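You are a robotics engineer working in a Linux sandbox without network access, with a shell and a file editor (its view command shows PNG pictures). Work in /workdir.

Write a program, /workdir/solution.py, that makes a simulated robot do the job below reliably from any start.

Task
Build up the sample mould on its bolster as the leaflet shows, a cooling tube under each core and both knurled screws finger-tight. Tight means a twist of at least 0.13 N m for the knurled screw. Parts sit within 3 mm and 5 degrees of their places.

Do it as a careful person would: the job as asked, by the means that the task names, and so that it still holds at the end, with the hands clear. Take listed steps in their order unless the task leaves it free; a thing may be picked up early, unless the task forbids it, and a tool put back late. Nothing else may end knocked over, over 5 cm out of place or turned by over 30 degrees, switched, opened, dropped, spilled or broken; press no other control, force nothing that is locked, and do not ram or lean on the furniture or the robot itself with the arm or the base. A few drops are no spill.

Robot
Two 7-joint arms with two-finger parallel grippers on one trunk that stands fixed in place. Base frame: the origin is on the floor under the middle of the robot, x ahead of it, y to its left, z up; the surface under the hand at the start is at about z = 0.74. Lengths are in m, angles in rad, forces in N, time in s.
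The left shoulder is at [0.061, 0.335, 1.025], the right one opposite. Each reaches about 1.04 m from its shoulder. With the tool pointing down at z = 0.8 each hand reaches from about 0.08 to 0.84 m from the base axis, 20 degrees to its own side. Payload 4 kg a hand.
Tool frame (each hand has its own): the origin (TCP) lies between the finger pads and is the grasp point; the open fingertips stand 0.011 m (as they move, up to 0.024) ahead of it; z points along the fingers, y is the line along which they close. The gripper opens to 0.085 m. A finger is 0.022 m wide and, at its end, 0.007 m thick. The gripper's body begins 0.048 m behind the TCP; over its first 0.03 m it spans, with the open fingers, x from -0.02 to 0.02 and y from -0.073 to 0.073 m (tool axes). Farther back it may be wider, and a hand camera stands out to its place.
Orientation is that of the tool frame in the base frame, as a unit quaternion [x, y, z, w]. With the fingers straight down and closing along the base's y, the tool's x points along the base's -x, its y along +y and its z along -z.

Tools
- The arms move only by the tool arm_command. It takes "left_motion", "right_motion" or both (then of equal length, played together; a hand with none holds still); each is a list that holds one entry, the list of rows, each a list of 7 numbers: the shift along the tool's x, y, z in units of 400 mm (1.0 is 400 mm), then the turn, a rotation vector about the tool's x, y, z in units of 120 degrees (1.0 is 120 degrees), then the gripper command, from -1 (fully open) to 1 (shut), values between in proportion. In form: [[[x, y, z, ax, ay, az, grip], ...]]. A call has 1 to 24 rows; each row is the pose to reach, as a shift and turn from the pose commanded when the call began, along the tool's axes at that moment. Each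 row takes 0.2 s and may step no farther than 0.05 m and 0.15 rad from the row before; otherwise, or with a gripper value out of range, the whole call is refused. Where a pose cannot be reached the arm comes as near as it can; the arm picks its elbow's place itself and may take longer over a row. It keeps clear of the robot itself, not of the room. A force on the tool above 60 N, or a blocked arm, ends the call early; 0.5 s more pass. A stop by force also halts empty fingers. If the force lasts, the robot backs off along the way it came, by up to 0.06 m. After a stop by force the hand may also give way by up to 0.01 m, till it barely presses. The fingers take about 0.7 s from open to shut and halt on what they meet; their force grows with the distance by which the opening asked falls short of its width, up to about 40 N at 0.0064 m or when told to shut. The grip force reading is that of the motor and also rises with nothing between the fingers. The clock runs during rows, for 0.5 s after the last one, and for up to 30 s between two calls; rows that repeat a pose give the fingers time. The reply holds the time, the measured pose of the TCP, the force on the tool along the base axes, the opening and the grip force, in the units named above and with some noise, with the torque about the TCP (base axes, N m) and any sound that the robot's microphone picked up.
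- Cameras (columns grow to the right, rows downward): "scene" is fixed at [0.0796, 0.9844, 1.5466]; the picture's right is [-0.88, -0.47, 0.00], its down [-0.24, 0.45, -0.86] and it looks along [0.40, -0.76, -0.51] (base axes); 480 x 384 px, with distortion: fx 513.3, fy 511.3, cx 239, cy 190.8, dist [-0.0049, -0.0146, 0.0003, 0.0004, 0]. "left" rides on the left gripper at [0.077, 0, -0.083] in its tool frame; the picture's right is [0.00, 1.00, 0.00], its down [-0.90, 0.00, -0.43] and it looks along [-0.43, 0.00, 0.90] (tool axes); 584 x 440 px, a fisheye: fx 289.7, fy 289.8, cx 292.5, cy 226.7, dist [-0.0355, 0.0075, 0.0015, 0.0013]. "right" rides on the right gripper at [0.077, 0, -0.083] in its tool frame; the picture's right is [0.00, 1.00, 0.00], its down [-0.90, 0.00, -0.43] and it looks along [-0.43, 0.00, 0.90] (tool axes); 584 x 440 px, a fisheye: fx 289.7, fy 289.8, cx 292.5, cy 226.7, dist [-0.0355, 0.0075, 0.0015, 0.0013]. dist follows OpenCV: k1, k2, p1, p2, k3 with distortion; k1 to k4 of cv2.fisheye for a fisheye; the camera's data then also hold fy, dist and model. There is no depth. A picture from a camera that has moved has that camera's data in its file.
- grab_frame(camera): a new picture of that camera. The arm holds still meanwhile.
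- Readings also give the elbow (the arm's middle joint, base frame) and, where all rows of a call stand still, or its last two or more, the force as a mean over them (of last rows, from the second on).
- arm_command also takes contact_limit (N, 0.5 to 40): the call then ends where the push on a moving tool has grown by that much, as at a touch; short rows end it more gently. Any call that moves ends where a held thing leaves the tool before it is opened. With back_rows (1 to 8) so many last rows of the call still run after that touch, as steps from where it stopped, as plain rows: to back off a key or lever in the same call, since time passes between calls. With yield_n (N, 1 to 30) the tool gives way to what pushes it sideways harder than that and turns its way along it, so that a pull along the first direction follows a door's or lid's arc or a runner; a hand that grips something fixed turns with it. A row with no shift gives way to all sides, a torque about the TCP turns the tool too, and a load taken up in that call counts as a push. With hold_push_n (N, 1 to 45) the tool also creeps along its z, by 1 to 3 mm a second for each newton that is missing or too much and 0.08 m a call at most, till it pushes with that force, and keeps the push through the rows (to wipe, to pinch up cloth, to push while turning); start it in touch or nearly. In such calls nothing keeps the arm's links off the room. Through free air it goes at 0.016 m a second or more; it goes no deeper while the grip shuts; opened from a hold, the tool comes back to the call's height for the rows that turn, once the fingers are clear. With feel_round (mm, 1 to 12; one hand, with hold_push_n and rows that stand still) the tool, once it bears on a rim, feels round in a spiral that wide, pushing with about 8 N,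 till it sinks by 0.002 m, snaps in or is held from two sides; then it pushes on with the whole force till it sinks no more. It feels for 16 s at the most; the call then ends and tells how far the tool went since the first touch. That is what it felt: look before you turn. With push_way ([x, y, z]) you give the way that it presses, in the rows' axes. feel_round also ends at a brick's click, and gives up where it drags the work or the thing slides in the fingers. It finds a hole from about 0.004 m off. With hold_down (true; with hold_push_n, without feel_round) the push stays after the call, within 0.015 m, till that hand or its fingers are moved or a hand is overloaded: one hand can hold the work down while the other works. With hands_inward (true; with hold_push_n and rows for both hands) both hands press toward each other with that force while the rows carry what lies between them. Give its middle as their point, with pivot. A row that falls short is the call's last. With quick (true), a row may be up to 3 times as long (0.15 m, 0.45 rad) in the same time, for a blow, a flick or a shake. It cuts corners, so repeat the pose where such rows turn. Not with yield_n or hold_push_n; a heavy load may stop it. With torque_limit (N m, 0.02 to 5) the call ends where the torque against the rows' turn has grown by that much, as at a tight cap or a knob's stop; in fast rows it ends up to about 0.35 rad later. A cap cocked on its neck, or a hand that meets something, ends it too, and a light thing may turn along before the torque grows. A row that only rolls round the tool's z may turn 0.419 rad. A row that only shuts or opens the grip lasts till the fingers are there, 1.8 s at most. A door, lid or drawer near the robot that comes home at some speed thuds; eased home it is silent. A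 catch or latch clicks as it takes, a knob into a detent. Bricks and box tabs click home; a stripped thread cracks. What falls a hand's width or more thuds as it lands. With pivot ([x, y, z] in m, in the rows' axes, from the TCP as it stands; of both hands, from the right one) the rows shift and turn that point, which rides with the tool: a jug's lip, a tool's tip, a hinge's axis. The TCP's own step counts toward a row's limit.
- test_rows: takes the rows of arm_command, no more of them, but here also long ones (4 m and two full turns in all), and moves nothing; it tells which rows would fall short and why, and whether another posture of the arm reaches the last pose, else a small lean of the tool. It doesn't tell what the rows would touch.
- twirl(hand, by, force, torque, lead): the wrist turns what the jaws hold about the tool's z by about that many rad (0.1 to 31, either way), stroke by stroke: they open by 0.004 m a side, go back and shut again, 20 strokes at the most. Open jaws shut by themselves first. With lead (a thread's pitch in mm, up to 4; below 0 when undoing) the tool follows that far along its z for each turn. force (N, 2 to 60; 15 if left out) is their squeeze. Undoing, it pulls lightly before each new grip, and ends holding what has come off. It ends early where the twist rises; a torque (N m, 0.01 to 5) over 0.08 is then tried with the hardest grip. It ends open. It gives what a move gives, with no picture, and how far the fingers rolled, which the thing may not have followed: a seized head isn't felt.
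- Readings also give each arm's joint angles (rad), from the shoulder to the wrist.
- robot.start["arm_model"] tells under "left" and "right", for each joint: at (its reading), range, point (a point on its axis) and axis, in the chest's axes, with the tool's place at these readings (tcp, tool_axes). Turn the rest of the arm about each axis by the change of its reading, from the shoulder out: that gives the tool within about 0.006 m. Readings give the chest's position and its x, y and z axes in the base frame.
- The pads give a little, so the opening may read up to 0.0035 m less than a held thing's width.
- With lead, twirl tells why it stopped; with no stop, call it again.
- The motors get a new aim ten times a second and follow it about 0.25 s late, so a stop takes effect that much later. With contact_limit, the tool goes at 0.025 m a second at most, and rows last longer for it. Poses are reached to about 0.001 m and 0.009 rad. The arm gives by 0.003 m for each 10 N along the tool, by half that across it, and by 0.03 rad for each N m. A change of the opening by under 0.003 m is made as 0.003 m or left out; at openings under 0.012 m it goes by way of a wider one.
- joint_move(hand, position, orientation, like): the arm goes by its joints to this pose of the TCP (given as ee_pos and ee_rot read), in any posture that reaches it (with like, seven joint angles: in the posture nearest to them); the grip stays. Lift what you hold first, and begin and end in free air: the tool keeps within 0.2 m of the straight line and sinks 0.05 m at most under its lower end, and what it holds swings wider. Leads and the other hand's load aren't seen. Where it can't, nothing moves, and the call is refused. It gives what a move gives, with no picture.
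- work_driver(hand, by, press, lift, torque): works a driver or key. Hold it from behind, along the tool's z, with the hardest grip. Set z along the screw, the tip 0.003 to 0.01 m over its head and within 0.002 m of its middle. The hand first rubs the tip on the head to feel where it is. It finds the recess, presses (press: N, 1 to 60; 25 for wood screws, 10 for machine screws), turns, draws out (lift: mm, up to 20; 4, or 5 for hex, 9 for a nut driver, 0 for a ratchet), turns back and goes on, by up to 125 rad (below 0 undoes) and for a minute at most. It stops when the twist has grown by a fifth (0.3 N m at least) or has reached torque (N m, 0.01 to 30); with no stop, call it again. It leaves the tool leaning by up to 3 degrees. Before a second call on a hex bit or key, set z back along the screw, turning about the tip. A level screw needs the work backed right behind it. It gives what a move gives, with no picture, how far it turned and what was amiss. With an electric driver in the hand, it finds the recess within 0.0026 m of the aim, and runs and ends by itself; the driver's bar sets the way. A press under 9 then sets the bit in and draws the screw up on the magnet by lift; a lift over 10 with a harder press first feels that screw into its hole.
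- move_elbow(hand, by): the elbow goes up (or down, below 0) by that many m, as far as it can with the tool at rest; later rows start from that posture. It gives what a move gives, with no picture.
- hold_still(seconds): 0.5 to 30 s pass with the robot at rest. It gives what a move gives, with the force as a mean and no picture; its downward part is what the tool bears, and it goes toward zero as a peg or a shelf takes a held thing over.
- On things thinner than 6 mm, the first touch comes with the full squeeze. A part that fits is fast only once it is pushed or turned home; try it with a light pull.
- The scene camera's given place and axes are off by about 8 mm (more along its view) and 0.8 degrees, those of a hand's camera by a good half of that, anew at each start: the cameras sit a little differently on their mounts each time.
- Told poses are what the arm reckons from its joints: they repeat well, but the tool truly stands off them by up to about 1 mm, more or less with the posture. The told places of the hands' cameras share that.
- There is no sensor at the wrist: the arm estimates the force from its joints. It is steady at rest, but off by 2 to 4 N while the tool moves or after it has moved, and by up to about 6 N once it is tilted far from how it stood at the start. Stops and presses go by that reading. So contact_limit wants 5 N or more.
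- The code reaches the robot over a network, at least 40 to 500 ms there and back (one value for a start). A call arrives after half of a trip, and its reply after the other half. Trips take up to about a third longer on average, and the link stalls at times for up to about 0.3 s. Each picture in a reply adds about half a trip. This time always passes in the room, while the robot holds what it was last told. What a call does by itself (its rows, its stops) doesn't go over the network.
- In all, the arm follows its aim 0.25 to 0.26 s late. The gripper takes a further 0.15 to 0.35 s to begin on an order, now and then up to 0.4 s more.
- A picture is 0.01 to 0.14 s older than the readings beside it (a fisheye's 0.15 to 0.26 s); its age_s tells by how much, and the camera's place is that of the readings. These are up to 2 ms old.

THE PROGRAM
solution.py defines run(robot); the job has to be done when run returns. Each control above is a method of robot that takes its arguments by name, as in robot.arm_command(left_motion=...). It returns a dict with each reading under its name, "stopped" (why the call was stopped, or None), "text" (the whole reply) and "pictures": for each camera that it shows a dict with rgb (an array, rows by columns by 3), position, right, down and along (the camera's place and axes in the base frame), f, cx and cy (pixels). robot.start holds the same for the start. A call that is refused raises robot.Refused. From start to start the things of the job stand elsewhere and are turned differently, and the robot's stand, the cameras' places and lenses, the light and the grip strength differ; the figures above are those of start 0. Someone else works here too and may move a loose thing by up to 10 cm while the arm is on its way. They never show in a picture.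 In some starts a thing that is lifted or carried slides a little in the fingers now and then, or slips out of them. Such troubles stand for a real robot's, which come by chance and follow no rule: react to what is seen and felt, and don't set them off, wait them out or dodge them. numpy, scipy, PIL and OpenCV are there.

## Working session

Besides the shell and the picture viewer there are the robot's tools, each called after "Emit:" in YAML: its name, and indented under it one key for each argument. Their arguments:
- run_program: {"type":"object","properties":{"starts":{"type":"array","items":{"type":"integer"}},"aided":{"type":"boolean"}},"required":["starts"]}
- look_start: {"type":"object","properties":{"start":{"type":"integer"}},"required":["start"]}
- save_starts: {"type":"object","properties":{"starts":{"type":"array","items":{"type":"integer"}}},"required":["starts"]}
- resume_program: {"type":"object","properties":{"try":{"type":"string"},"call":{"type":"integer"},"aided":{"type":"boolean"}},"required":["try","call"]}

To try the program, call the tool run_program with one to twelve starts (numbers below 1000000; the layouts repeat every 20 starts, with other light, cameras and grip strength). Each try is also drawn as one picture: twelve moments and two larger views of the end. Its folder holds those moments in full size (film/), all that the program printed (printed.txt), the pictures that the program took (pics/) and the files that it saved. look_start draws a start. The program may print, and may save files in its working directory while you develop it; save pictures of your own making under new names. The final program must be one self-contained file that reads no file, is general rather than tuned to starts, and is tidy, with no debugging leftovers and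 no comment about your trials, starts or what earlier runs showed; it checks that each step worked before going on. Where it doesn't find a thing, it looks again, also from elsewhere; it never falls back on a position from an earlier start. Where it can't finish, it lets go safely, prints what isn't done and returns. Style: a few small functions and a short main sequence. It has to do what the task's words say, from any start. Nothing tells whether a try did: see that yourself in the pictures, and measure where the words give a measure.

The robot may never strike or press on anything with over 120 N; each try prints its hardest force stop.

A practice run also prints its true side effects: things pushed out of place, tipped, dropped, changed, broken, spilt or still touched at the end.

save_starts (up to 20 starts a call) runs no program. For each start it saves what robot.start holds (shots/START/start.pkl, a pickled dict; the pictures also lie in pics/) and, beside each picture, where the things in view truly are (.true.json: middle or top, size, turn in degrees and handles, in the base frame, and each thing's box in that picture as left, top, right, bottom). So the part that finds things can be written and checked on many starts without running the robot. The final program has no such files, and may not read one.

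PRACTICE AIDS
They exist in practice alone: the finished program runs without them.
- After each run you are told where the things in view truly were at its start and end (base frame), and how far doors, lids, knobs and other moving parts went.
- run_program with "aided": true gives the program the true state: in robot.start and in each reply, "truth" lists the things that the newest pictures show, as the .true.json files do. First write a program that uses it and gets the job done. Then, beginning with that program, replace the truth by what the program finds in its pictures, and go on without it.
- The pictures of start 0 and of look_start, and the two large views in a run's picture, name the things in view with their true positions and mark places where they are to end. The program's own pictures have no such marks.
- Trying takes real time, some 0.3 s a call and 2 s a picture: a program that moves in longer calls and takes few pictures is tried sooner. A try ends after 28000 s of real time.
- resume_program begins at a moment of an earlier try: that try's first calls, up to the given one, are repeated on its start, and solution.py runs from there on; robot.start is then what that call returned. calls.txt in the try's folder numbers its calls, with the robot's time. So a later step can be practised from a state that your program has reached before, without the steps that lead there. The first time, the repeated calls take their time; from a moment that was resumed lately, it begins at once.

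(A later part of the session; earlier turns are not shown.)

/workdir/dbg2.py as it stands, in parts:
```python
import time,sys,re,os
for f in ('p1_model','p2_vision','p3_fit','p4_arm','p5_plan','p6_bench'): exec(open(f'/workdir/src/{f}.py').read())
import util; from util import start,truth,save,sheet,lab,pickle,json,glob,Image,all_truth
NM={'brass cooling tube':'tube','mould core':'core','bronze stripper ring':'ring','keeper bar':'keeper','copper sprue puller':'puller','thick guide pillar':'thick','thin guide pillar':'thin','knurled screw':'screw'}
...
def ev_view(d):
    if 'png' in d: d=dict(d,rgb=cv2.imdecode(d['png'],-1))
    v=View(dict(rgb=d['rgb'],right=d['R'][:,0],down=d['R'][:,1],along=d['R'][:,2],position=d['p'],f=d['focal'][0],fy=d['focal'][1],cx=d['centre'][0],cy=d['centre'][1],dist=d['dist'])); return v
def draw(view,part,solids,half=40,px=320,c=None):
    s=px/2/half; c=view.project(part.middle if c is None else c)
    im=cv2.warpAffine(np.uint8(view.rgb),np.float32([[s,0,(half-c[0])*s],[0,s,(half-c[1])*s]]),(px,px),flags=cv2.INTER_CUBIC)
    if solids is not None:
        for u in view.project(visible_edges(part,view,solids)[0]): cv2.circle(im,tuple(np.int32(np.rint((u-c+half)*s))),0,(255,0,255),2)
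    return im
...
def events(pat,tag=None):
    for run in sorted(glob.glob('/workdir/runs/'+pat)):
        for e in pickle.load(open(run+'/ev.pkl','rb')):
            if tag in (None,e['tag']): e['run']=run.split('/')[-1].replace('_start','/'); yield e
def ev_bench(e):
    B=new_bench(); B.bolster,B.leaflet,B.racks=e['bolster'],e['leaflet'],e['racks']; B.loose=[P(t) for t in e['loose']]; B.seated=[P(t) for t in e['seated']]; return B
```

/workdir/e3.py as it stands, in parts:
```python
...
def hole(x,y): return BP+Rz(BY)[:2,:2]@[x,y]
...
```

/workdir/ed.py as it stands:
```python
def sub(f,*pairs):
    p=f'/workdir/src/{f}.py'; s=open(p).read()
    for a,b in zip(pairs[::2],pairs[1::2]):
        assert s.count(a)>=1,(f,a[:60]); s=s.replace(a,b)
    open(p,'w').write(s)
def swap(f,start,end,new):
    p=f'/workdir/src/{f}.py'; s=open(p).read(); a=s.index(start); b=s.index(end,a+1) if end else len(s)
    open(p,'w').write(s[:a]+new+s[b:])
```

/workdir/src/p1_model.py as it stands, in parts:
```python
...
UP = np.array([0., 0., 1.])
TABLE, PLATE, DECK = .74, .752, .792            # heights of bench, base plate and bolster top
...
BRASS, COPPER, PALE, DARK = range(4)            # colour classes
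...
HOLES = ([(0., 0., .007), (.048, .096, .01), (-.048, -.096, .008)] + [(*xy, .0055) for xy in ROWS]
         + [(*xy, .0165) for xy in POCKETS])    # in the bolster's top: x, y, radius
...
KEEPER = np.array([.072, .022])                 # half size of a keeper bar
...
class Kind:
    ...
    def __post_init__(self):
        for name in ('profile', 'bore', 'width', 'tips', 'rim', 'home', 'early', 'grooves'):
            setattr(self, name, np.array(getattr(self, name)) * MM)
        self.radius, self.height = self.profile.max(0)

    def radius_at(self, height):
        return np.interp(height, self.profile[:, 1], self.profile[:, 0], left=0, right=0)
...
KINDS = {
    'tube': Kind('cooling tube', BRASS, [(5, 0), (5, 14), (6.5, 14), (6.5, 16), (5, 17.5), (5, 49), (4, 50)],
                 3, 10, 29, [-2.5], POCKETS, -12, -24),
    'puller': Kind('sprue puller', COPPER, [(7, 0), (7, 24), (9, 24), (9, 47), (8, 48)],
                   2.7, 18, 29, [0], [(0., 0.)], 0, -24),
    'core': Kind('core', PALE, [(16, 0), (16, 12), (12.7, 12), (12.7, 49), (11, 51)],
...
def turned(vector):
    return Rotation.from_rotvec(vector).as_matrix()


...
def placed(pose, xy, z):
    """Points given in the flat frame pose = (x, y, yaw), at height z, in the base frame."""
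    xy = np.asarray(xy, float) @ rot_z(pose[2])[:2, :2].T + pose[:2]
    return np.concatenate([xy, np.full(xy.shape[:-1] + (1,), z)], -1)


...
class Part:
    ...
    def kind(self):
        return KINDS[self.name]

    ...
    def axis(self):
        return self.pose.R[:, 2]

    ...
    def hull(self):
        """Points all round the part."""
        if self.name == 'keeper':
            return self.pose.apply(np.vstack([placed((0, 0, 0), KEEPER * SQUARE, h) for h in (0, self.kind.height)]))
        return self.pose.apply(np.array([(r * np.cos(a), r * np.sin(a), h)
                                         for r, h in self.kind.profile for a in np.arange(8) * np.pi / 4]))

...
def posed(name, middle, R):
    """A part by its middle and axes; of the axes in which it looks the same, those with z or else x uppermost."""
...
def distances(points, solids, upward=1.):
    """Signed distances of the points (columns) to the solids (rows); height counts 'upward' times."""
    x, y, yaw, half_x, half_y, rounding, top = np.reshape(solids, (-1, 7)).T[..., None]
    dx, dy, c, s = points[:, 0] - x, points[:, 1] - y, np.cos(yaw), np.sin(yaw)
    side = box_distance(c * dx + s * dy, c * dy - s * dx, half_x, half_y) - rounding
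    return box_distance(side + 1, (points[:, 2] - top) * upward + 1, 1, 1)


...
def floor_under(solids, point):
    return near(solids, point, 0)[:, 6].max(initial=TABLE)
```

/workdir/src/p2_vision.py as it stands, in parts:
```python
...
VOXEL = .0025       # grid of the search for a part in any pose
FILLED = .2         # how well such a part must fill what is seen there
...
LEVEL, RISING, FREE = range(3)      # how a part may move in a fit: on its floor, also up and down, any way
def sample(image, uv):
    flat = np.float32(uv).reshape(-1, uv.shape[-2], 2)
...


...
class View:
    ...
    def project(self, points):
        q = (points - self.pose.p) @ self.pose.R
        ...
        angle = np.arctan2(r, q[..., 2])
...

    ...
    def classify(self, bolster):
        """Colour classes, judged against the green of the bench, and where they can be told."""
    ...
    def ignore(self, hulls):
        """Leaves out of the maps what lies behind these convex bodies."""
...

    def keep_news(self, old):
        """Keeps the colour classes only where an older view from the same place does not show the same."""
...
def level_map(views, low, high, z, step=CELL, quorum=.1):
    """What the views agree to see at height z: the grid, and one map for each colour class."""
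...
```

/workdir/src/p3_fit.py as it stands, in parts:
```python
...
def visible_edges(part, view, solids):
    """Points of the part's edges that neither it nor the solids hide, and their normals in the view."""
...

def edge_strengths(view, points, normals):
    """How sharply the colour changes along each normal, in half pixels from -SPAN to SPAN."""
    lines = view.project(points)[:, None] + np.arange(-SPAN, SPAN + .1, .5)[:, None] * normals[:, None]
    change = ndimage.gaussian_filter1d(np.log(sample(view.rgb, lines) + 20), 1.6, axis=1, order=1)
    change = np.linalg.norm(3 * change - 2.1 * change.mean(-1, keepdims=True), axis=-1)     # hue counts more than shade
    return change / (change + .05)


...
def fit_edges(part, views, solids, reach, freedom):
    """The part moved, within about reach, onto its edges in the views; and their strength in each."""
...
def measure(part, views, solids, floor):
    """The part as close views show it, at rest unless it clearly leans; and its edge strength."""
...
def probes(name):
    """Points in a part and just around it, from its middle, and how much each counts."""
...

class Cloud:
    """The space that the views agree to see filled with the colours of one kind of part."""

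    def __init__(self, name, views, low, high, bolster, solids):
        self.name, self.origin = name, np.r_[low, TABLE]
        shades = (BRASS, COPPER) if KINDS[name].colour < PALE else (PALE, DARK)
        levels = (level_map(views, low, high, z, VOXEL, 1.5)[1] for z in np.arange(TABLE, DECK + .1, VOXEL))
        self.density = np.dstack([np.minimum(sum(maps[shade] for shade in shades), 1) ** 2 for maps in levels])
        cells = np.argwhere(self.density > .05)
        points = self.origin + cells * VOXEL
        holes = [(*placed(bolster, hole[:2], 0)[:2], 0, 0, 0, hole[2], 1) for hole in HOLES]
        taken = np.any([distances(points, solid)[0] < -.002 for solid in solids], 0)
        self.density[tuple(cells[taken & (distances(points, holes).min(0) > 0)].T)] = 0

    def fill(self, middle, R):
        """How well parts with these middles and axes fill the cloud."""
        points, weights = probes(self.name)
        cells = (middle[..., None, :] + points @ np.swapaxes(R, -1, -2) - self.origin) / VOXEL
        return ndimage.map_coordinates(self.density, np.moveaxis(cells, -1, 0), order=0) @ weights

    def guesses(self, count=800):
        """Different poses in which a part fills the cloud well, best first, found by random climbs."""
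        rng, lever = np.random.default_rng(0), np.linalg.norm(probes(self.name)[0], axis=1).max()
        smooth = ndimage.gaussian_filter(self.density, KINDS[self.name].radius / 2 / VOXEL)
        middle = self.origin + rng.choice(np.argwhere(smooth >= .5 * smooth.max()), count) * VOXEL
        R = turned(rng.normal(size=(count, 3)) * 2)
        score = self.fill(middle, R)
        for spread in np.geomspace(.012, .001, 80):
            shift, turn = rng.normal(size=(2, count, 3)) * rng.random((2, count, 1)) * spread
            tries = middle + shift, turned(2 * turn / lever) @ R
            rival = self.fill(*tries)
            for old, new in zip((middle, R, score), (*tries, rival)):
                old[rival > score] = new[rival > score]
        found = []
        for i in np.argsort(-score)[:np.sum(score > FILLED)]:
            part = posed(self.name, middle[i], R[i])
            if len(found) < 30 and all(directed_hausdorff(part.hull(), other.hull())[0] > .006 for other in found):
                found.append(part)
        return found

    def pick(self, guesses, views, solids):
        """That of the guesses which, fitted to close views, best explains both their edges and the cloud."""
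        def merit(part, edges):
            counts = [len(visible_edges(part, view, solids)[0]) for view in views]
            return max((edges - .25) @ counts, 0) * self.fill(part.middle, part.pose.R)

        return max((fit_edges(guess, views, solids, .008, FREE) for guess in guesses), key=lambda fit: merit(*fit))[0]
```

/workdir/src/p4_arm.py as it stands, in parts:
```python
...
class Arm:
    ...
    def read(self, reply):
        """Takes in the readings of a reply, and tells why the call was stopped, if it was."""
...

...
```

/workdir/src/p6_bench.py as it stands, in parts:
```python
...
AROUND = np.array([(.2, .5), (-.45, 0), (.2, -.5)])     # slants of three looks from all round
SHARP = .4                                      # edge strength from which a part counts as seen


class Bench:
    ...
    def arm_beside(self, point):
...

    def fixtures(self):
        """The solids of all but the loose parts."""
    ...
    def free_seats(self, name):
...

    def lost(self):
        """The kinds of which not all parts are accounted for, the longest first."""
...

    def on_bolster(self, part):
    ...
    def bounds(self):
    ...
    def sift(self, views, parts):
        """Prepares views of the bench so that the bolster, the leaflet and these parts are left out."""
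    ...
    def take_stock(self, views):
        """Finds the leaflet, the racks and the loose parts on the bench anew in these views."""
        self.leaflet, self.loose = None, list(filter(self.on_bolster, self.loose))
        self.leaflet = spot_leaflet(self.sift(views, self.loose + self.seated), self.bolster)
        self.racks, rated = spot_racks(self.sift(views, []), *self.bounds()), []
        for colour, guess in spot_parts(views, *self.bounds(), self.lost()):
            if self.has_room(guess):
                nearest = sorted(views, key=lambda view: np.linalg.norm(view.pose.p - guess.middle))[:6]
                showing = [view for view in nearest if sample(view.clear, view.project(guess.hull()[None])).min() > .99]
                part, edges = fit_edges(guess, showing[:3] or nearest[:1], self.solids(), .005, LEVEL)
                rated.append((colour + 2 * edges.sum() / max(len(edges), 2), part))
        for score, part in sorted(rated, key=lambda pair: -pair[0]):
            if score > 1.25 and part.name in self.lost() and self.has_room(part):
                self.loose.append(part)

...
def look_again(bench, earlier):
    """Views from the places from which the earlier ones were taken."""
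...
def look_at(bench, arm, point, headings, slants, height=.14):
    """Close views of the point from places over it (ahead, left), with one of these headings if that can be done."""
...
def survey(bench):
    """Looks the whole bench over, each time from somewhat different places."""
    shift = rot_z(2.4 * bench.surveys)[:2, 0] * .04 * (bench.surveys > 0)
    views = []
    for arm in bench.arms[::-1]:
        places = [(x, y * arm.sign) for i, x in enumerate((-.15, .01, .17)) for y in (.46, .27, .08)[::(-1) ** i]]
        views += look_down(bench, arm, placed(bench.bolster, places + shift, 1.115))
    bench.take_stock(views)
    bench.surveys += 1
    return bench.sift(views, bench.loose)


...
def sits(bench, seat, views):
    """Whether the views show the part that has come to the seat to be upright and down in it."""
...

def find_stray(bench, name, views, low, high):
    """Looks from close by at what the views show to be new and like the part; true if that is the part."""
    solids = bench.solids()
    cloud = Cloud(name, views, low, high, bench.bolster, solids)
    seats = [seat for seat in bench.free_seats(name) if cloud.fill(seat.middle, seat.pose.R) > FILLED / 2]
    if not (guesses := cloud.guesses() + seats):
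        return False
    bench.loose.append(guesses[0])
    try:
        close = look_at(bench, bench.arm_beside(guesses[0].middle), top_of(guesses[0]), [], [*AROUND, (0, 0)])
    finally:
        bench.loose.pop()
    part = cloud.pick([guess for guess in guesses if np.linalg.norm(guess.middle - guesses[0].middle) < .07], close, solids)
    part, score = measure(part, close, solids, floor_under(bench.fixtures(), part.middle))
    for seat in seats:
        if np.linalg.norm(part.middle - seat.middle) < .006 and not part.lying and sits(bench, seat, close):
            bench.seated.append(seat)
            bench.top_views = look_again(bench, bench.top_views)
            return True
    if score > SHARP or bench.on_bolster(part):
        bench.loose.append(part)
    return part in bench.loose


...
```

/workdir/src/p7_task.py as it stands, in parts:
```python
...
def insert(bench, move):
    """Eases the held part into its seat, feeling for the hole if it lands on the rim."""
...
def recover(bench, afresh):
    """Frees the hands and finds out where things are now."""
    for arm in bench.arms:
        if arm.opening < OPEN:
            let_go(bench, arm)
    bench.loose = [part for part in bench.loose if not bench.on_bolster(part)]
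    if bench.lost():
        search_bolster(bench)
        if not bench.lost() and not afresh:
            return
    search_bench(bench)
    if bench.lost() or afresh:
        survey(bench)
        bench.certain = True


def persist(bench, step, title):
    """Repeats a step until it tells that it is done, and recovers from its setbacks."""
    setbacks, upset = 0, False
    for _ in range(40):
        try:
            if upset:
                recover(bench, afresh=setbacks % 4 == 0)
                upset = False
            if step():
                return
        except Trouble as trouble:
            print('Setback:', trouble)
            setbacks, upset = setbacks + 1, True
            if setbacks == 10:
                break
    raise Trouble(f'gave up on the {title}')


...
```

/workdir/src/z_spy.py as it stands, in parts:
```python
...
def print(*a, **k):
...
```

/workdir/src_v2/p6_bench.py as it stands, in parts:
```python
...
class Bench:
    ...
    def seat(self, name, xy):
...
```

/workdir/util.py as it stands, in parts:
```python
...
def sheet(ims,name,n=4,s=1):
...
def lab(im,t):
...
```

View /workdir/v/look.png

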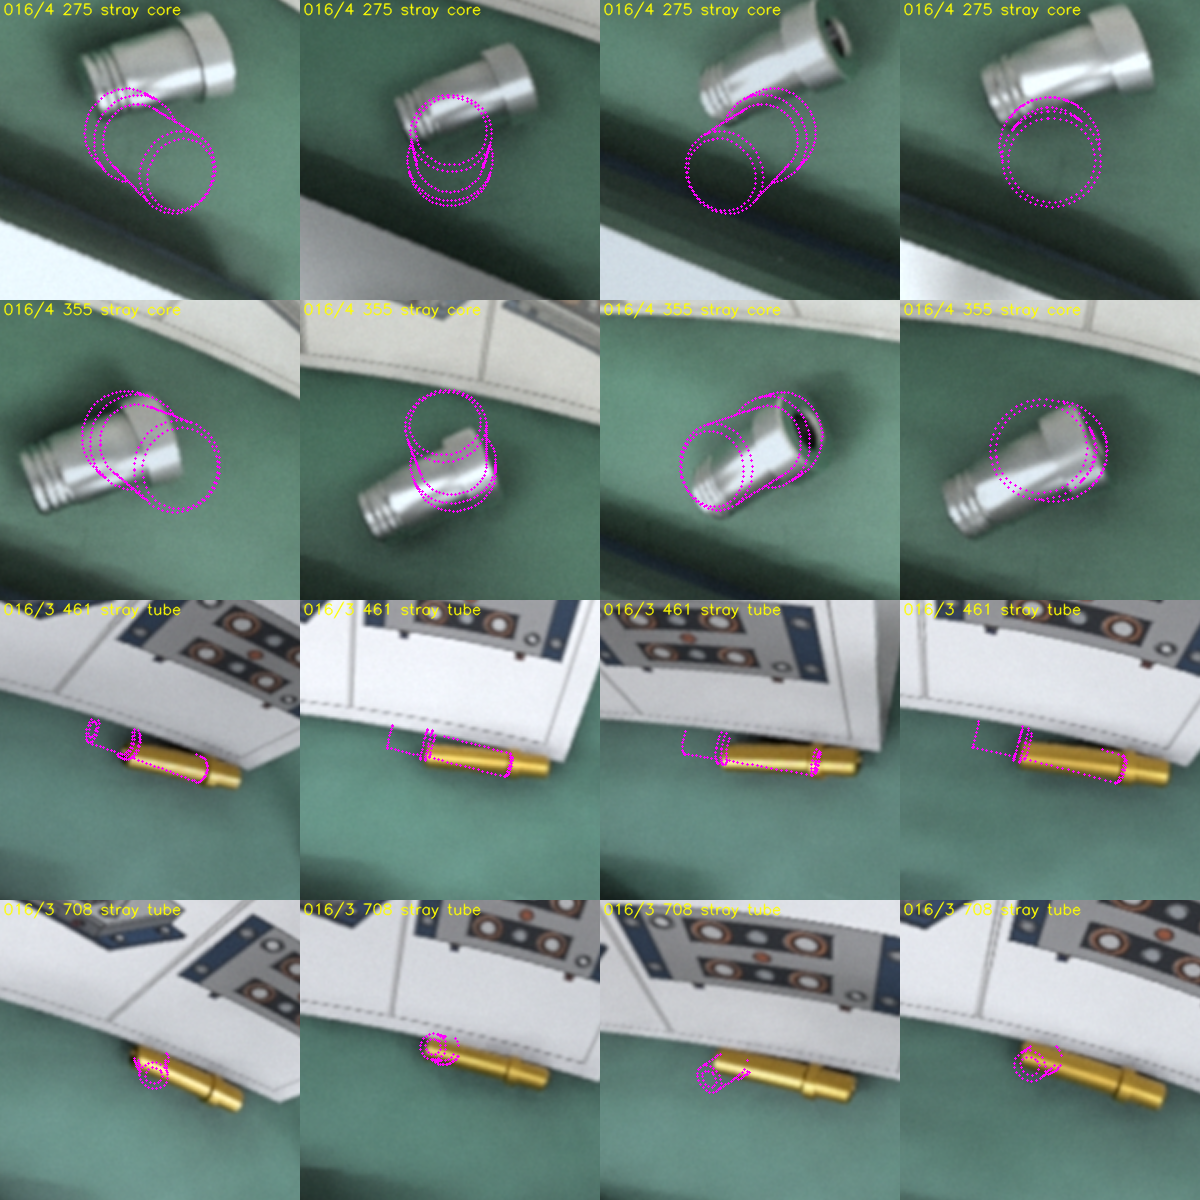

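```bash
cd /workdir && cat u8.py; echo ------; cat u9.py; echo ------; cat u12.py; python - <<'E'
import pickle,glob,collections
for r in sorted(glob.glob('runs/01[56]_*')):
    ev=pickle.load(open(r+'/ev.pkl','rb')); print(r,dict(collections.Counter(e['tag']+('/'+e['where'] if 'where' in e else '') for e in ev)))
print([ (e['tag'],list(e)) for e in pickle.load(open('runs/015_start10/ev.pkl','rb'))][:3])
E
```

```text
exec(open('dbg2.py').read()); exec(open('s1.py').read())
want=list(map(int,sys.argv[1:])); k=-1; ims=[]; out=[]
for e in events('015*','deck'):
    if 'name' not in e: continue
    k+=1
    if want and k not in want: continue
    t0=time.time(); B=ev_bench(e); V=[ev_view(d) for d in e['views']]; name=e['name']; kind=KINDS[name]
    H=[change(v,ev_view(b)) for v,b in zip(V,e['before'])]
    for h,v in zip(H,V):
        cl=v.classify(B.bolster).classes; h*=cl[...,kind.colour] if kind.colour!=PALE else np.maximum(cl.sum(-1).clip(0,1),v.cover(placed(B.bolster,BLOCK*SQUARE,DECK)))
    low,high=np.r_[B.bolster[:2]-(.15,.19),TABLE],np.r_[B.bolster[:2]+(.15,.19),DECK+.1]
    vol=volume(V,H,low,high); S=np.array(B.fixtures())
    idx=np.argwhere(vol>.05); pts=idx*VOXEL+low; d=distances(pts,S[1:]).min(0); loc=(pts[:,:2]-B.bolster[:2])@rot_z(B.bolster[2])[:2,:2]
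    free=np.array([np.hypot(*(loc-xy).T)<.017 for xy in POCKETS]).any(0)&(pts[:,2]>DECK-.012)&(pts[:,2]<DECK)
    vol[tuple(idx[(d<-.002)&~free].T)]=0
    t1=time.time()
    if vol.max()<.2: print(k,name,'nothing'); continue
    c,sc=climb(name,vol,low); t2=time.time(); c=diverse(c,30)
    old=[np.array(t['centre']) for t in e['truth0'] if NM.get(t['name'])==name]
    ts=[t for t in e['truth'] if NM.get(t['name'])==name and min([np.linalg.norm(o-t['centre']) for o in old],default=1)>.004 and np.linalg.norm(t['centre'][:2]-B.bolster[:2])<.22]
    fits=[]
    for s,p in c:
        q,ed=fit_edges(p,V,S,.008,FREE); n=np.array([len(visible_edges(q,v,S)[0]) for v in V]); N=np.array([len(visible_edges(q,v,[FLOOR])[0]) for v in V])
        ious=[]
        for v,h in zip(V,H):
            m=v.cover(q.hull())*v.clear; ious.append(((m*h).sum(),m.sum(),(h*v.clear).sum()))
        fits.append(dict(part=(q.name,q.pose.p,q.pose.R),ed=ed,n=n,N=N,sil=sc(q),iou=np.array(ious),pen=distances(q.hull(),S).min(0),s0=s))
    out.append(dict(k=k,name=name,fits=fits,ts=ts,peak=c[0][0]))
pickle.dump(out,open('/tmp/strayfits.pkl','wb'))
------
exec(open('dbg2.py').read()); exec(open('s1.py').read())
D=pickle.load(open('/tmp/strayfits.pkl','rb'))
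def iou(f): a,m,h=f['iou'].sum(0); return a/(m+h-a+1)
def fill(f): a,m,h=f['iou'].sum(0); return a/(m+1)
rules={'edge*n':lambda f,nm:((f['ed']-.25)*f['n']).sum()/nm,
 'edge*n+sil':lambda f,nm:((f['ed']-.25)*f['n']).sum()/nm+.5*f['sil'],
 'edge*n+iou':lambda f,nm:((f['ed']-.25)*f['n']).sum()/nm+.5*iou(f),
 'edge+sil':lambda f,nm:f['ed'].mean()+.5*f['sil'],
 'edge+iou':lambda f,nm:f['ed'].mean()+.5*iou(f),
 'edge*sil':lambda f,nm:(f['ed'].mean()-.2)*f['sil'],
 'edge*n*sil':lambda f,nm:((f['ed']-.25)*f['n']).sum()/nm*f['sil']}
print(list(rules))
for d in D:
    nm=max(f['n'].sum() for f in d['fits'])+1
    err=lambda f:min([np.linalg.norm(P(f['part']).middle-t['centre'])*1e3 for t in d['ts']],default=-1)
    b=[max(d['fits'],key=lambda f:r(f,nm)) for r in rules.values()]; f=b[-1]
    print(d['k'],d['name'],'peak %.2f'%d['peak'],'best %.0f'%min(map(err,d['fits'])),[round(err(f)) for f in b],'edge %.2f sil %.2f iou %.2f fill %.2f z %.0f tilt %.0f'%(f['ed'].mean(),f['sil'],iou(f),fill(f),(P(f['part']).middle[2]-DECK)*1e3,np.degrees(np.arccos(f['part'][2][2,2]))),[t['tilt'] for t in d['ts']])
------
exec(open('dbg2.py').read())
from collections import defaultdict
cal=pickle.load(open('cal.pkl','rb')); R=defaultdict(list); rng=np.random.default_rng(0)
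def share(views,part):
    points = part.middle + probes(part.name)[0][:150] @ part.pose.R.T
    nearest = sorted(views, key=lambda view: np.linalg.norm(view.pose.p - part.middle))[:6]
    shares = np.array([sample(view.telling, view.project(points[None]))[0] for view in nearest])
    colours = np.array([sample(view.classes, view.project(points[None]))[0] for view in nearest])
    shades = colours[..., :PALE] if part.kind.colour < PALE else colours[..., PALE:]
    showing = [view for view in nearest if sample(view.clear, view.project(part.hull()[None])).min() > .99]
    p,edges=fit_edges(part, showing[:3] or nearest[:1], B.solids(part), .004, LEVEL)
    return (shades.sum(-1) * shares).sum()/shares.sum(), edges.mean()
for n in range(0,20,2):
    B=new_bench(n); B.bolster,B.leaflet,B.racks,L=pickle.load(open(f'/tmp/stock{n}.pkl','rb')); B.loose=[P(t) for t in L]
    V=B.sift([View(s['pic'],cal[n,s['hand']][:6]).classify(B.bolster) for s in util.survey(n) if s['tag']=='survey'],[])
    for p in B.loose:
        while True:
            d=np.r_[rng.normal(size=2)*.04,0]; q=Part(p.name,Pose(p.pose.p+d,p.pose.R))
            if np.linalg.norm(d)>.02 and distances(q.hull(),B.solids(p)[1:]).min()>0: break
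        R[p.name].append([*share(V,p),*share(V,q)])
np.set_printoptions(precision=2,suppress=True)
for k,v in R.items(): v=np.array(v); print(k,'there: colour',np.percentile(v[:,0],[0,20,50]),'edge',np.percentile(v[:,1],[0,20,50]),' away: colour',np.percentile(v[:,2],[50,80,100]),'edge',np.percentile(v[:,3],[50,80,100]))
runs/015_start10 {'deck': 4, 'survey': 1}
runs/015_start11 {'seat': 2, 'deck': 4}
runs/015_start12 {'seat': 4}
runs/015_start13 {'seat': 5, 'deck': 3}
runs/015_start14 {'seat': 7, 'survey': 2, 'deck': 4, 'inspect': 2}
runs/015_start15 {'seat': 8, 'deck': 4, 'inspect': 1}
runs/015_start16 {'seat': 9, 'inspect': 4, 'deck': 4}
runs/015_start17 {'seat': 11, 'survey': 2, 'inspect': 3, 'deck': 1}
runs/015_start18 {'seat': 13, 'inspect': 4, 'deck': 4}
runs/015_start19 {'seat': 15, 'survey': 1, 'inspect': 2, 'deck': 4}
runs/016_start3 {'survey': 2, 'stray/deck': 5, 'inspect': 4, 'stray/bench': 7, 'noplan': 2}
runs/016_start4 {'survey': 2, 'stray/deck': 3, 'stray/bench': 6, 'sits': 1}
[('deck', ['n', 'truth', 'bolster', 'leaflet', 'racks', 'loose', 'seated', 'tag', 'name', 'truth0', 'before', 'views']), ('deck', ['n', 'truth', 'bolster', 'leaflet', 'racks', 'loose', 'seated', 'tag', 'name', 'truth0', 'before', 'views']), ('deck', ['n', 'truth', 'bolster', 'leaflet', 'racks', 'loose', 'seated', 'tag', 'name', 'truth0', 'before', 'views'])]
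```

```bash
cd /workdir && cp -r src src_v3 && cat > /tmp/e.py <<'E'
import sys; sys.path.insert(0,'/workdir')
from ed import *
swap('p3_fit','class Cloud:',None,'''class Cloud:
    """The space that the views agree to see filled with the colours of these kinds of part."""

    def __init__(self, names, views, low, high, bolster, solids, step=VOXEL):
        self.origin, self.step = np.r_[low, TABLE], step
        shades = {shade for name in names for shade in KINDS[name].shades}
        levels = (level_map(views, low, high, z, step, 1.5)[1] for z in np.arange(TABLE, DECK + .1, step))
        self.density = np.dstack([np.minimum(sum(maps[shade] for shade in shades), 1) ** 2 for maps in levels])
        cells = np.argwhere(self.density > .05)
        points = self.origin + cells * step
        holes = [(*placed(bolster, hole[:2], 0)[:2], 0, 0, 0, hole[2], 1) for hole in HOLES]
        taken = np.any([distances(points, solid)[0] < -.002 for solid in solids], 0)
        self.density[tuple(cells[taken & (distances(points, holes).min(0) > 0)].T)] = 0

    def peaks(self):
        """The places where the cloud is thickest, best first."""
        smooth = ndimage.gaussian_filter(self.density, .005 / self.step)
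        cells = np.argwhere((smooth > .1) & (smooth == ndimage.maximum_filter(smooth, int(.07 / self.step))))
        return self.origin + cells[np.argsort(-smooth[tuple(cells.T)])] * self.step

    def fill(self, name, middle, R):
        """How well parts with these middles and axes fill the cloud."""
        points, weights = probes(name)
        cells = (middle[..., None, :] + points @ np.swapaxes(R, -1, -2) - self.origin) / self.step
        return ndimage.map_coordinates(self.density, np.moveaxis(cells, -1, 0), order=0) @ weights

    def guesses(self, name, place, count=800):
        """Different poses in which a part near the place fills the cloud well, found by random climbs."""
        rng, lever = np.random.default_rng(0), np.linalg.norm(probes(name)[0], axis=1).max()
        middle, R = place + rng.normal(size=(count, 3)) * lever / 3, turned(rng.normal(size=(count, 3)) * 2)
        score = self.fill(name, middle, R)
        for spread in np.geomspace(.012, .001, 80):
            shift, turn = rng.normal(size=(2, count, 3)) * rng.random((2, count, 1)) * spread
            tries = middle + shift, turned(2 * turn / lever) @ R
            rival = self.fill(name, *tries)
            for old, new in zip((middle, R, score), (*tries, rival)):
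                old[rival > score] = new[rival > score]
        found = []
        for i in np.argsort(-score)[:np.sum(score > FILLED)]:
            part = posed(name, middle[i], R[i])
            if len(found) < 30 and all(directed_hausdorff(part.hull(), other.hull())[0] > .006 for other in found):
                found.append(part)
        return found

    def rate(self, guess, views, solids):
        """How well the guess, once it is fitted to close views, explains their edges and the cloud; and that fit."""
        part, edges = fit_edges(guess, views, solids, .008, FREE)
        counts = [len(visible_edges(part, view, solids)[0]) for view in views]
        return max((edges - .25) @ counts, 0) * self.fill(part.name, part.middle, part.pose.R), part
''')
sub('p1_model',"        self.radius, self.height = self.profile.max(0)\n","        self.radius, self.height = self.profile.max(0)\n        self.shades = [BRASS, COPPER] if self.colour < PALE else [PALE, DARK]\n")
swap('p6_bench','def find_stray(',None,'''def recognise(bench, views, close, place):
    """The lost part, in any pose, that best explains the views at the place, and its edge strength."""
    views, solids, rated = views + bench.sift(close, bench.loose + bench.seated), bench.solids(), []
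    for name in bench.lost():
        cloud = Cloud([name], views, place[:2] - .09, place[:2] + .09, bench.bolster, solids)
        seats = [seat for seat in bench.free_seats(name) if cloud.fill(name, seat.middle, seat.pose.R) > FILLED / 2]
        rated += [cloud.rate(guess, close, solids) for guess in cloud.guesses(name, place) + seats]
    if not rated:
        return None, 0
    _, part = max(rated, key=lambda pair: pair[0])
    return measure(part, close, solids, floor_under(bench.fixtures(), part.middle))


def examine(bench, views, place):
    """Looks from close by at a place where the views show something new, and notes a lost part that is there."""
    close = look_at(bench, bench.arm_beside(place), place + .02 * UP, [], [*AROUND, (0, 0)])
    part, score = recognise(bench, views, close, place)
    if part is None:
        return
    seats = [seat for seat in bench.free_seats(part.name) if np.linalg.norm(part.middle - seat.middle) < .006]
    if seats and not part.lying and sits(bench, seats[0], close):
        bench.seated.append(seats[0])
        bench.top_views = look_again(bench, bench.top_views)
    elif score > (FAINT if bench.on_bolster(part) else CRISP):
        bench.loose.append(part)


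def find_strays(bench, views, low, high):
    """Examines the places where the views show something that is new and like a lost part."""
    if bench.lost():
        for place in Cloud(bench.lost(), views, low, high, bench.bolster, bench.solids(), 1.6 * VOXEL).peaks()[:5]:
            known = [solid for part in bench.loose for solid in part.solids()]
            if bench.lost() and distances(place[None], known).min(initial=1) > .005:
                examine(bench, [view.ignore(part.hull() for part in bench.loose) for view in views], place)


def search_bolster(bench):
    """Looks on and beside the bolster for the lost parts."""
    views = [view.keep_news(old).ignore(part.hull() for part in bench.loose)
             for view, old in zip(look_again(bench, bench.top_views), bench.top_views)]
    find_strays(bench, views, bench.bolster[:2] - (.15, .19), bench.bolster[:2] + (.15, .19))


def shows(bench, views, part):
    """Whether the views show the edges and the colours of the part at its place."""
    views = best_views(views, part)
    points = (part.middle + probes(part.name)[0][:150] @ part.pose.R.T)[None]
    colour = np.mean([sample(view.classes, view.project(points))[..., part.kind.shades].sum(-1) for view in views])
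    return colour > .2 and fit_edges(part, views, bench.solids(part), .004, LEVEL)[1].mean() > CRISP


def search_bench(bench):
    """Sees which parts have left their places on the bench, and looks for the lost ones in any pose."""
    views = bench.sift(look_again(bench, bench.overview), bench.seated)
    bench.loose = [part for part in bench.loose if bench.on_bolster(part) or shows(bench, views, part)]
    views = [view.keep_news(old) for view, old in zip(views, bench.overview)]
    find_strays(bench, bench.sift(views, bench.loose), *bench.bounds())
''')
sub('p6_bench',"SHARP = .4                                      # edge strength from which a part counts as seen\n",
"FAINT, SHARP, CRISP = .3, .4, .44               # edge strengths: on the bolster, where expected, anywhere\n",
'''                nearest = sorted(views, key=lambda view: np.linalg.norm(view.pose.p - guess.middle))[:6]
                showing = [view for view in nearest if sample(view.clear, view.project(guess.hull()[None])).min() > .99]
                part, edges = fit_edges(guess, showing[:3] or nearest[:1], self.solids(), .005, LEVEL)
''','''                part, edges = fit_edges(guess, best_views(views, guess), self.solids(), .005, LEVEL)
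''')
sub('p3_fit','def edge_strengths(','''def best_views(views, part):
    """Up to three of the nearest views that show all of the part, or else the nearest one."""
    nearest = sorted(views, key=lambda view: np.linalg.norm(view.pose.p - part.middle))[:6]
    return [view for view in nearest if sample(view.clear, view.project(part.hull()[None])).min() > .99][:3] or nearest[:1]


def edge_strengths(''')
swap('p7_task',"    if bench.lost():\n        search_bolster","\n\ndef persist",'''    if afresh:
        survey(bench)
    elif not bench.lost():
        search_bench(bench)
    for search in (search_bolster, search_bench, survey):
        if bench.lost():
            search(bench)
''')
sub('p6_bench',"    bench.surveys += 1\n","    bench.surveys, bench.certain = bench.surveys + 1, bench.surveys > 0\n")
E
python /tmp/e.py && cat > u13.py <<'E'
exec(open('dbg2.py').read())
# offline: peaks and recognise on stored stray events
ims=[]
for e in events(sys.argv[1],'stray'):
    if len(sys.argv)>2 and str(e['n']) not in sys.argv[2:]: continue
    B=ev_bench(e); t0=time.time()
    ov=[ev_view(d).classify(B.bolster) for d in next(events(e['run'].replace('/','_start'),'survey'))['views']]
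    if e['where']=='deck':
        V=[ev_view(d).classify(B.bolster).keep_news(ev_view(b).classify(B.bolster)).ignore(p.hull() for p in B.loose) for d,b in zip(e['views'],e['before'])]; lo,hi=B.bolster[:2]-(.15,.19),B.bolster[:2]+(.15,.19)
    else:
        s=ev_bench(next(events(e['run'].replace('/','_start'),'survey'))); ov=s.sift(ov,s.loose)
        V=B.sift([ev_view(d).classify(B.bolster) for d in e['views']],B.seated); V=B.sift([v.keep_news(o) for v,o in zip(V,ov)],B.loose); lo,hi=B.bounds()
    C=Cloud(B.lost(),V,lo,hi,B.bolster,B.solids(),1.6*VOXEL); pk=C.peaks(); sm=ndimage.gaussian_filter(C.density,.005/C.step)
    print(e['run'],e['n'],e['where'],B.lost(),[(np.round(p*1e3).astype(int).tolist(),round(float(sm[tuple(np.int32(np.rint((p-C.origin)/C.step)))]),2)) for p in pk[:5]],'%.0fs'%(time.time()-t0))
    if e['close'] and len(pk):
        close=[ev_view(d).classify(B.bolster) for d in e['close']]; c=close[-1].pose.p; place=min(pk,key=lambda p:np.linalg.norm((p-c)[:2]))
        if np.linalg.norm((place-c)[:2])>.07: continue
        t0=time.time(); p,sc=recognise(B,V,close,place)
        if p is None: print('     nothing'); continue
        ts=[t for t in e['truth'] if NM.get(t['name'])==p.name]; t=min(ts,key=lambda t:np.linalg.norm(t['centre']-p.middle),default=None)
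        print('    ',p.name,'%.2f'%sc,'lean %.0f'%np.degrees(np.arccos(p.axis[2])),t and (np.round((p.middle-t['centre'])*1e3,1),t.get('tilt')),'%.0fs'%(time.time()-t0))
        ims.append(lab(draw(close[-1],p,B.solids(),75,240),f"{e['run']} {e['n']} {p.name}"))
sheet(ims,'look',5)
E
export OMP_NUM_THREADS=1 OPENBLAS_NUM_THREADS=1; python u13.py '016_*'
```

```text
016/3 143 deck ['tube'] [([655, -23, 788], 0.76), ([707, -31, 740], 0.2), ([663, -83, 892], 0.13)] 1s
     tube 0.72 lean 71 (array([0.7, 1.1, 0.1]), 68) 4s
016/3 201 deck ['tube'] [] 1s
016/3 256 bench ['thin', 'core', 'tube'] [([734, -86, 784], 0.93), ([782, 310, 756], 0.7), ([750, -330, 828], 0.42), ([742, -330, 768], 0.32), ([790, 278, 884], 0.18)] 6s
     core 0.63 lean 0 (array([ 1.6,  0.9, -0.5]), 0) 16s
016/3 269 bench ['core', 'tube'] [([782, 310, 756], 0.7), ([750, -330, 828], 0.42), ([742, -330, 768], 0.32), ([746, -94, 752], 0.29), ([790, 278, 884], 0.18)] 6s
     core 0.41 lean 28 (array([ 8.5, -4.8, -0.2]), 0) 9s
016/3 281 bench ['core', 'tube'] [([782, 310, 756], 0.7), ([750, -330, 828], 0.42), ([742, -330, 768], 0.32), ([746, -94, 752], 0.29), ([790, 278, 884], 0.18)] 8s
     tube 0.76 lean 0 (array([0.7, 0.1, 0. ]), 0) 9s
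016/3 403 deck ['tube'] [([659, -31, 796], 0.73), ([651, -79, 892], 0.21), ([647, -15, 892], 0.18), ([603, -51, 892], 0.18)] 1s
     tube 0.69 lean 80 (array([ 1.4,  0.8, -0.5]), 80) 7s
016/3 461 deck ['tube'] [([771, -219, 740], 0.71)] 1s
     tube 0.73 lean 92 (array([2. , 0.7, 0.1]), 93) 8s
016/3 528 bench ['thin', 'screw'] [([654, -326, 756], 0.66), ([750, -330, 828], 0.43), ([742, -330, 768], 0.3), ([950, 534, 800], 0.12)] 6s
     screw 0.56 lean 90 None 12s
016/3 541 bench ['thin', 'screw'] [([654, -326, 756], 0.66), ([750, -330, 828], 0.43), ([742, -330, 768], 0.3), ([950, 534, 800], 0.12)] 6s
     screw 0.58 lean 90 None 13s
016/3 708 deck ['tube'] [([771, -195, 756], 0.48), ([547, -259, 804], 0.1)] 1s
     tube 0.71 lean 96 (array([1.3, 1.3, 1.5]), 93) 6s
016/3 775 bench ['thin'] [([750, -330, 828], 0.42), ([742, -330, 768], 0.31)] 7s
     thin 0.53 lean 0 None 5s
016/3 843 bench ['thin'] [([750, -330, 828], 0.42), ([742, -330, 768], 0.3), ([950, 534, 800], 0.11)] 6s
016/4 275 deck ['core'] [([643, -79, 764], 0.76), ([595, -115, 892], 0.14), ([599, -39, 888], 0.14)] 1s
     core 0.51 lean 95 (array([ 0.6,  0.7, -0.2]), 95) 8s
016/4 342 bench ['thin', 'core'] [([658, -90, 760], 0.94), ([634, -442, 828], 0.4), ([614, -106, 876], 0.35), ([614, -54, 892], 0.26), ([630, -442, 764], 0.23)] 7s
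     core 0.51 lean 95 (array([ 0.7,  0.9, -0.2]), 95) 23s
016/4 355 bench ['core'] [([678, -94, 764], 0.4), ([634, -442, 828], 0.4), ([630, -442, 764], 0.23), ([654, -406, 892], 0.12), ([618, -122, 880], 0.11)] 8s
     core 0.35 lean 0 (array([11.6, -5.1, 23.3]), 95) 9s
016/4 475 deck ['core'] [([603, 117, 836], 0.34)] 1s
     core 0.39 lean 0 (array([ 7.8, -8.8, 23.2]), 95) 7s
016/4 544 bench ['thin', 'core'] [([622, 166, 760], 0.91), ([634, -442, 828], 0.41), ([630, -442, 760], 0.22), ([850, 534, 792], 0.12), ([654, -406, 892], 0.12)] 6s
     core 0.50 lean 95 (array([ 0.5,  0.5, -0.2]), 95) 15s
016/4 556 bench ['thin', 'core'] [([622, 166, 760], 0.91), ([634, -442, 828], 0.41), ([630, -442, 760], 0.22), ([850, 534, 792], 0.12), ([654, -406, 892], 0.12)] 6s
     core 0.51 lean 95 (array([ 0.5,  0.4, -0.2]), 95) 17s
016/4 649 deck ['core'] [] 1s
016/4 704 bench ['thin', 'core'] [([634, -442, 828], 0.41), ([634, -442, 760], 0.23), ([654, -406, 892], 0.13)] 7s
016/4 704 bench ['thin', 'core'] [([634, -442, 828], 0.41), ([634, -442, 760], 0.23), ([654, -406, 892], 0.13)] 8s
```

```bash
cd /workdir && cat > u14.py <<'E'
exec(open('dbg2.py').read())
ims=[]
for e in events('015*','deck'):
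    if 'name' not in e: continue
    B=ev_bench(e); name=e['name']; B.lost=lambda:[name]
    V=[ev_view(d).classify(B.bolster).keep_news(ev_view(b).classify(B.bolster)).ignore(p.hull() for p in B.loose) for d,b in zip(e['views'],e['before'])]; lo,hi=B.bolster[:2]-(.15,.19),B.bolster[:2]+(.15,.19)
    C=Cloud(B.lost(),V,lo,hi,B.bolster,B.solids(),1.6*VOXEL); pk=C.peaks(); sm=ndimage.gaussian_filter(C.density,.005/C.step)
    old=[np.array(t['centre']) for t in e['truth0'] if NM.get(t['name'])==name]
    ts=[t for t in e['truth'] if NM.get(t['name'])==name and min([np.linalg.norm(o-t['centre']) for o in old],default=1)>.004 and np.linalg.norm(t['centre'][:2]-B.bolster[:2])<.22]
    s=f"{e['run']} {e['n']} {name} "+str([(round(min([np.linalg.norm(p-t['centre'])*1e3 for t in ts],default=-1)),int(p[2]*1e3),round(float(sm[tuple(np.int32(np.rint((p-C.origin)/C.step)))]),2)) for p in pk[:3]])
    if len(pk):
        close=[ev_view(d).classify(B.bolster) for d in e['views']]
        p,sc=recognise(B,V,close,pk[0])
        if p is not None:
            t=min(ts,key=lambda t:np.linalg.norm(t['centre']-p.middle),default=None)
            s+=' -> %.2f lean %.0f on %d'%(sc,np.degrees(np.arccos(p.axis[2])),B.on_bolster(p))+(f" err {np.linalg.norm(p.middle-t['centre'])*1e3:.0f} {t.get('tilt')}" if t else '')
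    print(s,flush=True)
E
export OMP_NUM_THREADS=1 OPENBLAS_NUM_THREADS=1; python u14.py
```

```text
015/10 120 tube [(12, 788, 0.75), (100, 892, 0.17), (117, 892, 0.12)] -> 0.76 lean 70 on 1 err 1 68
015/10 153 tube [(5, 812, 0.69), (79, 892, 0.22)] -> 0.76 lean 0 on 1 err 1 0
015/10 187 tube [(11, 740, 0.82), (162, 872, 0.16)] -> 0.75 lean 92 on 0 err 1 93
015/10 286 tube [(3, 792, 0.68), (98, 888, 0.14), (111, 884, 0.14)] -> 0.71 lean 78 on 1 err 2 68
015/11 177 tube [(9, 808, 0.69)] -> 0.78 lean 0 on 1 err 0 0
015/11 214 tube [(3, 816, 0.7), (88, 892, 0.29), (84, 740, 0.27)] -> 0.77 lean 0 on 1 err 2 0
015/11 251 puller [(16, 832, 0.61), (49, 804, 0.15)] -> 0.77 lean 0 on 1 err 1 0
015/11 286 core [(20, 800, 0.86), (27, 800, 0.84)] -> 0.46 lean 0 on 0 err 24 96
015/13 252 core [(17, 804, 0.62)] -> 0.40 lean 0 on 1 err 1 0
015/13 285 core [(11, 804, 0.85), (112, 892, 0.15)] -> 0.42 lean 173 on 1 err 38 14
015/13 318 core [(16, 804, 0.94), (69, 756, 0.45), (76, 804, 0.13)] -> 0.51 lean 0 on 1 err 1 0
015/14 446 core []
015/14 521 core [(19, 800, 0.84), (83, 740, 0.38), (90, 892, 0.18)] -> 0.57 lean 0 on 1 err 1 0
015/14 556 keeper [(19, 816, 0.96), (74, 740, 0.93), (77, 740, 0.93)] -> 0.71 lean nan on 1 err 2 0
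015/14 592 keeper [(19, 740, 0.97), (112, 800, 0.45), (96, 740, 0.28)] -> 0.64 lean 0 on 0 err 2 0
015/15 339 core []
015/15 372 keeper [(56, 804, 0.97), (100, 740, 0.91), (113, 740, 0.88)] -> 0.63 lean 72 on 1 err 49 0
015/15 406 keeper [(25, 808, 0.97), (71, 764, 0.87), (86, 740, 0.24)] -> 0.62 lean 13 on 1 err 2 13
015/15 443 screw [(-1, 832, 0.86), (-1, 744, 0.33)] -> 0.68 lean 0 on 1
015/16 380 keeper [(56, 804, 0.97), (31, 808, 0.97), (117, 740, 0.91)] -> 0.55 lean 69 on 1 err 34 0
015/16 417 keeper [(112, 752, 0.99), (32, 812, 0.97), (127, 740, 0.96)] -> 0.49 lean 59 on 0 err 75 0
015/16 457 screw [(-1, 836, 0.87), (-1, 740, 0.18)] -> 0.66 lean 0 on 1
015/16 516 screw [(-1, 860, 0.7)] -> 0.62 lean 0 on 1
015/17 483 screw []
015/18 545 ring [(15, 740, 0.73), (163, 884, 0.24), (127, 860, 0.17)] -> 0.83 lean 0 on 0 err 0 0
015/18 582 ring [(17, 800, 0.57)] -> 0.79 lean 0 on 1 err 1 0
015/18 618 ring [(18, 808, 0.83)] -> 0.77 lean 65 on 1 err 2 65
015/18 652 ring []
015/19 608 ring [(22, 804, 0.71)] -> 0.78 lean 0 on 1 err 1 0
015/19 645 ring [(-1, 796, 0.43), (-1, 892, 0.21)] -> 0.76 lean 0 on 1
015/19 681 thick []
015/19 717 thin [(-1, 740, 0.76)] -> 0.56 lean 93 on 0/workdir/u14.py:16: RuntimeWarning: invalid value encountered in arccos
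  s+=' -> %.2f lean %.0f on %d'%(sc,np.degrees(np.arccos(p.axis[2])),B.on_bolster(p))+(f" err {np.linalg.norm(p.middle-t['centre'])*1e3:.0f} {t.get('tilt')}" if t else '')
```

```bash
cd /workdir && cat > /tmp/e.py <<'E'
import sys; sys.path.insert(0,'/workdir')
from ed import *
swap('p3_fit','    def guesses(self','        score = self.fill(name, middle, R)','''    def guesses(self, name, place, count=800):
        """Different poses in which a part near the place fills the cloud well, found by random climbs."""
        rng, lever = np.random.default_rng(0), KINDS[name].length / 2
        points = self.origin + np.argwhere(self.density > .3) * self.step
        middle = rng.choice(np.vstack([place, points[np.linalg.norm(points - place, axis=1) < lever + .025]]), count)
        R = turned(rng.normal(size=(count, 3)) * 2)
''')
sub('p1_model',"        self.shades =","        self.length = max(self.height, 2 * self.radius if self.rests or self.bore else 2 * KEEPER[0])\n        self.shades =")
sub('p6_bench',"        cloud = Cloud([name], views, place[:2] - .09, place[:2] + .09, bench.bolster, solids)\n",
"        reach = KINDS[name].length + .04\n        cloud = Cloud([name], views, place[:2] - reach, place[:2] + reach, bench.bolster, solids)\n")
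sub('p3_fit',"np.argwhere((smooth > .1) &","np.argwhere((smooth > .2) &")
E
python /tmp/e.py; export OMP_NUM_THREADS=1 OPENBLAS_NUM_THREADS=1; python u14.py 2>&1 | grep -v tube
```

```text
015/11 251 puller [(16, 832, 0.61)] -> 0.77 lean 0 on 1 err 1 0
015/11 286 core [(20, 800, 0.86), (27, 800, 0.84)] -> 0.46 lean 0 on 0 err 23 96
015/13 252 core [(17, 804, 0.62)] -> 0.40 lean 0 on 1 err 1 0
015/13 285 core [(11, 804, 0.85)] -> 0.42 lean 157 on 1 err 38 14
015/13 318 core [(16, 804, 0.94), (69, 756, 0.45)] -> 0.51 lean 0 on 1 err 1 0
015/14 446 core []
015/14 521 core [(19, 800, 0.84), (83, 740, 0.38)] -> 0.57 lean 0 on 1 err 1 0
/workdir/u14.py:16: RuntimeWarning: invalid value encountered in arccos
  s+=' -> %.2f lean %.0f on %d'%(sc,np.degrees(np.arccos(p.axis[2])),B.on_bolster(p))+(f" err {np.linalg.norm(p.middle-t['centre'])*1e3:.0f} {t.get('tilt')}" if t else '')
015/14 556 keeper [(19, 816, 0.96), (74, 740, 0.93), (77, 740, 0.93)] -> 0.71 lean nan on 1 err 2 0
015/14 592 keeper [(19, 740, 0.97), (112, 800, 0.45), (96, 740, 0.28)] -> 0.64 lean 0 on 0 err 2 0
015/15 339 core []
015/15 372 keeper [(56, 804, 0.97), (100, 740, 0.91), (113, 740, 0.88)] -> 0.68 lean 88 on 1 err 26 0
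015/15 406 keeper [(25, 808, 0.97), (71, 764, 0.87), (86, 740, 0.24)] -> 0.62 lean 13 on 1 err 2 13
015/15 443 screw [(-1, 832, 0.86), (-1, 744, 0.33)] -> 0.68 lean 0 on 1
015/16 380 keeper [(56, 804, 0.97), (31, 808, 0.97), (117, 740, 0.91)] -> 0.68 lean 0 on 1 err 2 0
015/16 417 keeper [(112, 752, 0.99), (32, 812, 0.97), (127, 740, 0.96)] -> 0.51 lean 59 on 1 err 32 0
015/16 457 screw [(-1, 836, 0.87)] -> 0.66 lean 0 on 1
015/16 516 screw [(-1, 860, 0.7)] -> 0.62 lean 0 on 1
015/17 483 screw []
015/18 545 ring [(15, 740, 0.73), (163, 884, 0.24)] -> 0.83 lean 0 on 0 err 0 0
015/18 582 ring [(17, 800, 0.57)] -> 0.79 lean 0 on 1 err 1 0
015/18 618 ring [(18, 808, 0.83)] -> 0.78 lean 66 on 1 err 2 65
015/18 652 ring []
015/19 608 ring [(22, 804, 0.71)] -> 0.79 lean 0 on 1 err 1 0
015/19 645 ring [(-1, 796, 0.43), (-1, 892, 0.21)] -> 0.76 lean 0 on 1
015/19 681 thick []
015/19 717 thin [(-1, 740, 0.76)] -> 0.56 lean 93 on 0
```

```bash
cd /workdir && cat > u15.py <<'E'
exec(open('dbg2.py').read())
ims=[]
for e in events('015*','deck'):
    if 'name' not in e or f"{e['run'][4:]}:{e['n']}" not in sys.argv: continue
    B=ev_bench(e); name=e['name']; B.lost=lambda:[name]
    V=[ev_view(d).classify(B.bolster).keep_news(ev_view(b).classify(B.bolster)).ignore(p.hull() for p in B.loose) for d,b in zip(e['views'],e['before'])]; lo,hi=B.bolster[:2]-(.15,.19),B.bolster[:2]+(.15,.19)
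    pk=Cloud(B.lost(),V,lo,hi,B.bolster,B.solids(),1.6*VOXEL).peaks()
    close=[ev_view(d).classify(B.bolster) for d in e['views']]
    p,sc=recognise(B,V,close,pk[0]); h=70 if name!='keeper' else 150
    ims+=[lab(draw(v,p,B.solids(),h,260),f"{e['run']} {e['n']}") for v in close]
    for v in V[:2]:
        v.rgb=np.float32(np.dstack([v.classes[...,KINDS[name].shades].sum(-1).clip(0,1)]*2+[v.telling])*255); ims.append(draw(v,p,None,h,260))
sheet(ims,'look',5)
E
export OMP_NUM_THREADS=1 OPENBLAS_NUM_THREADS=1; python u15.py 11:286 13:285 15:372 16:417
```

```text
(no output)
```

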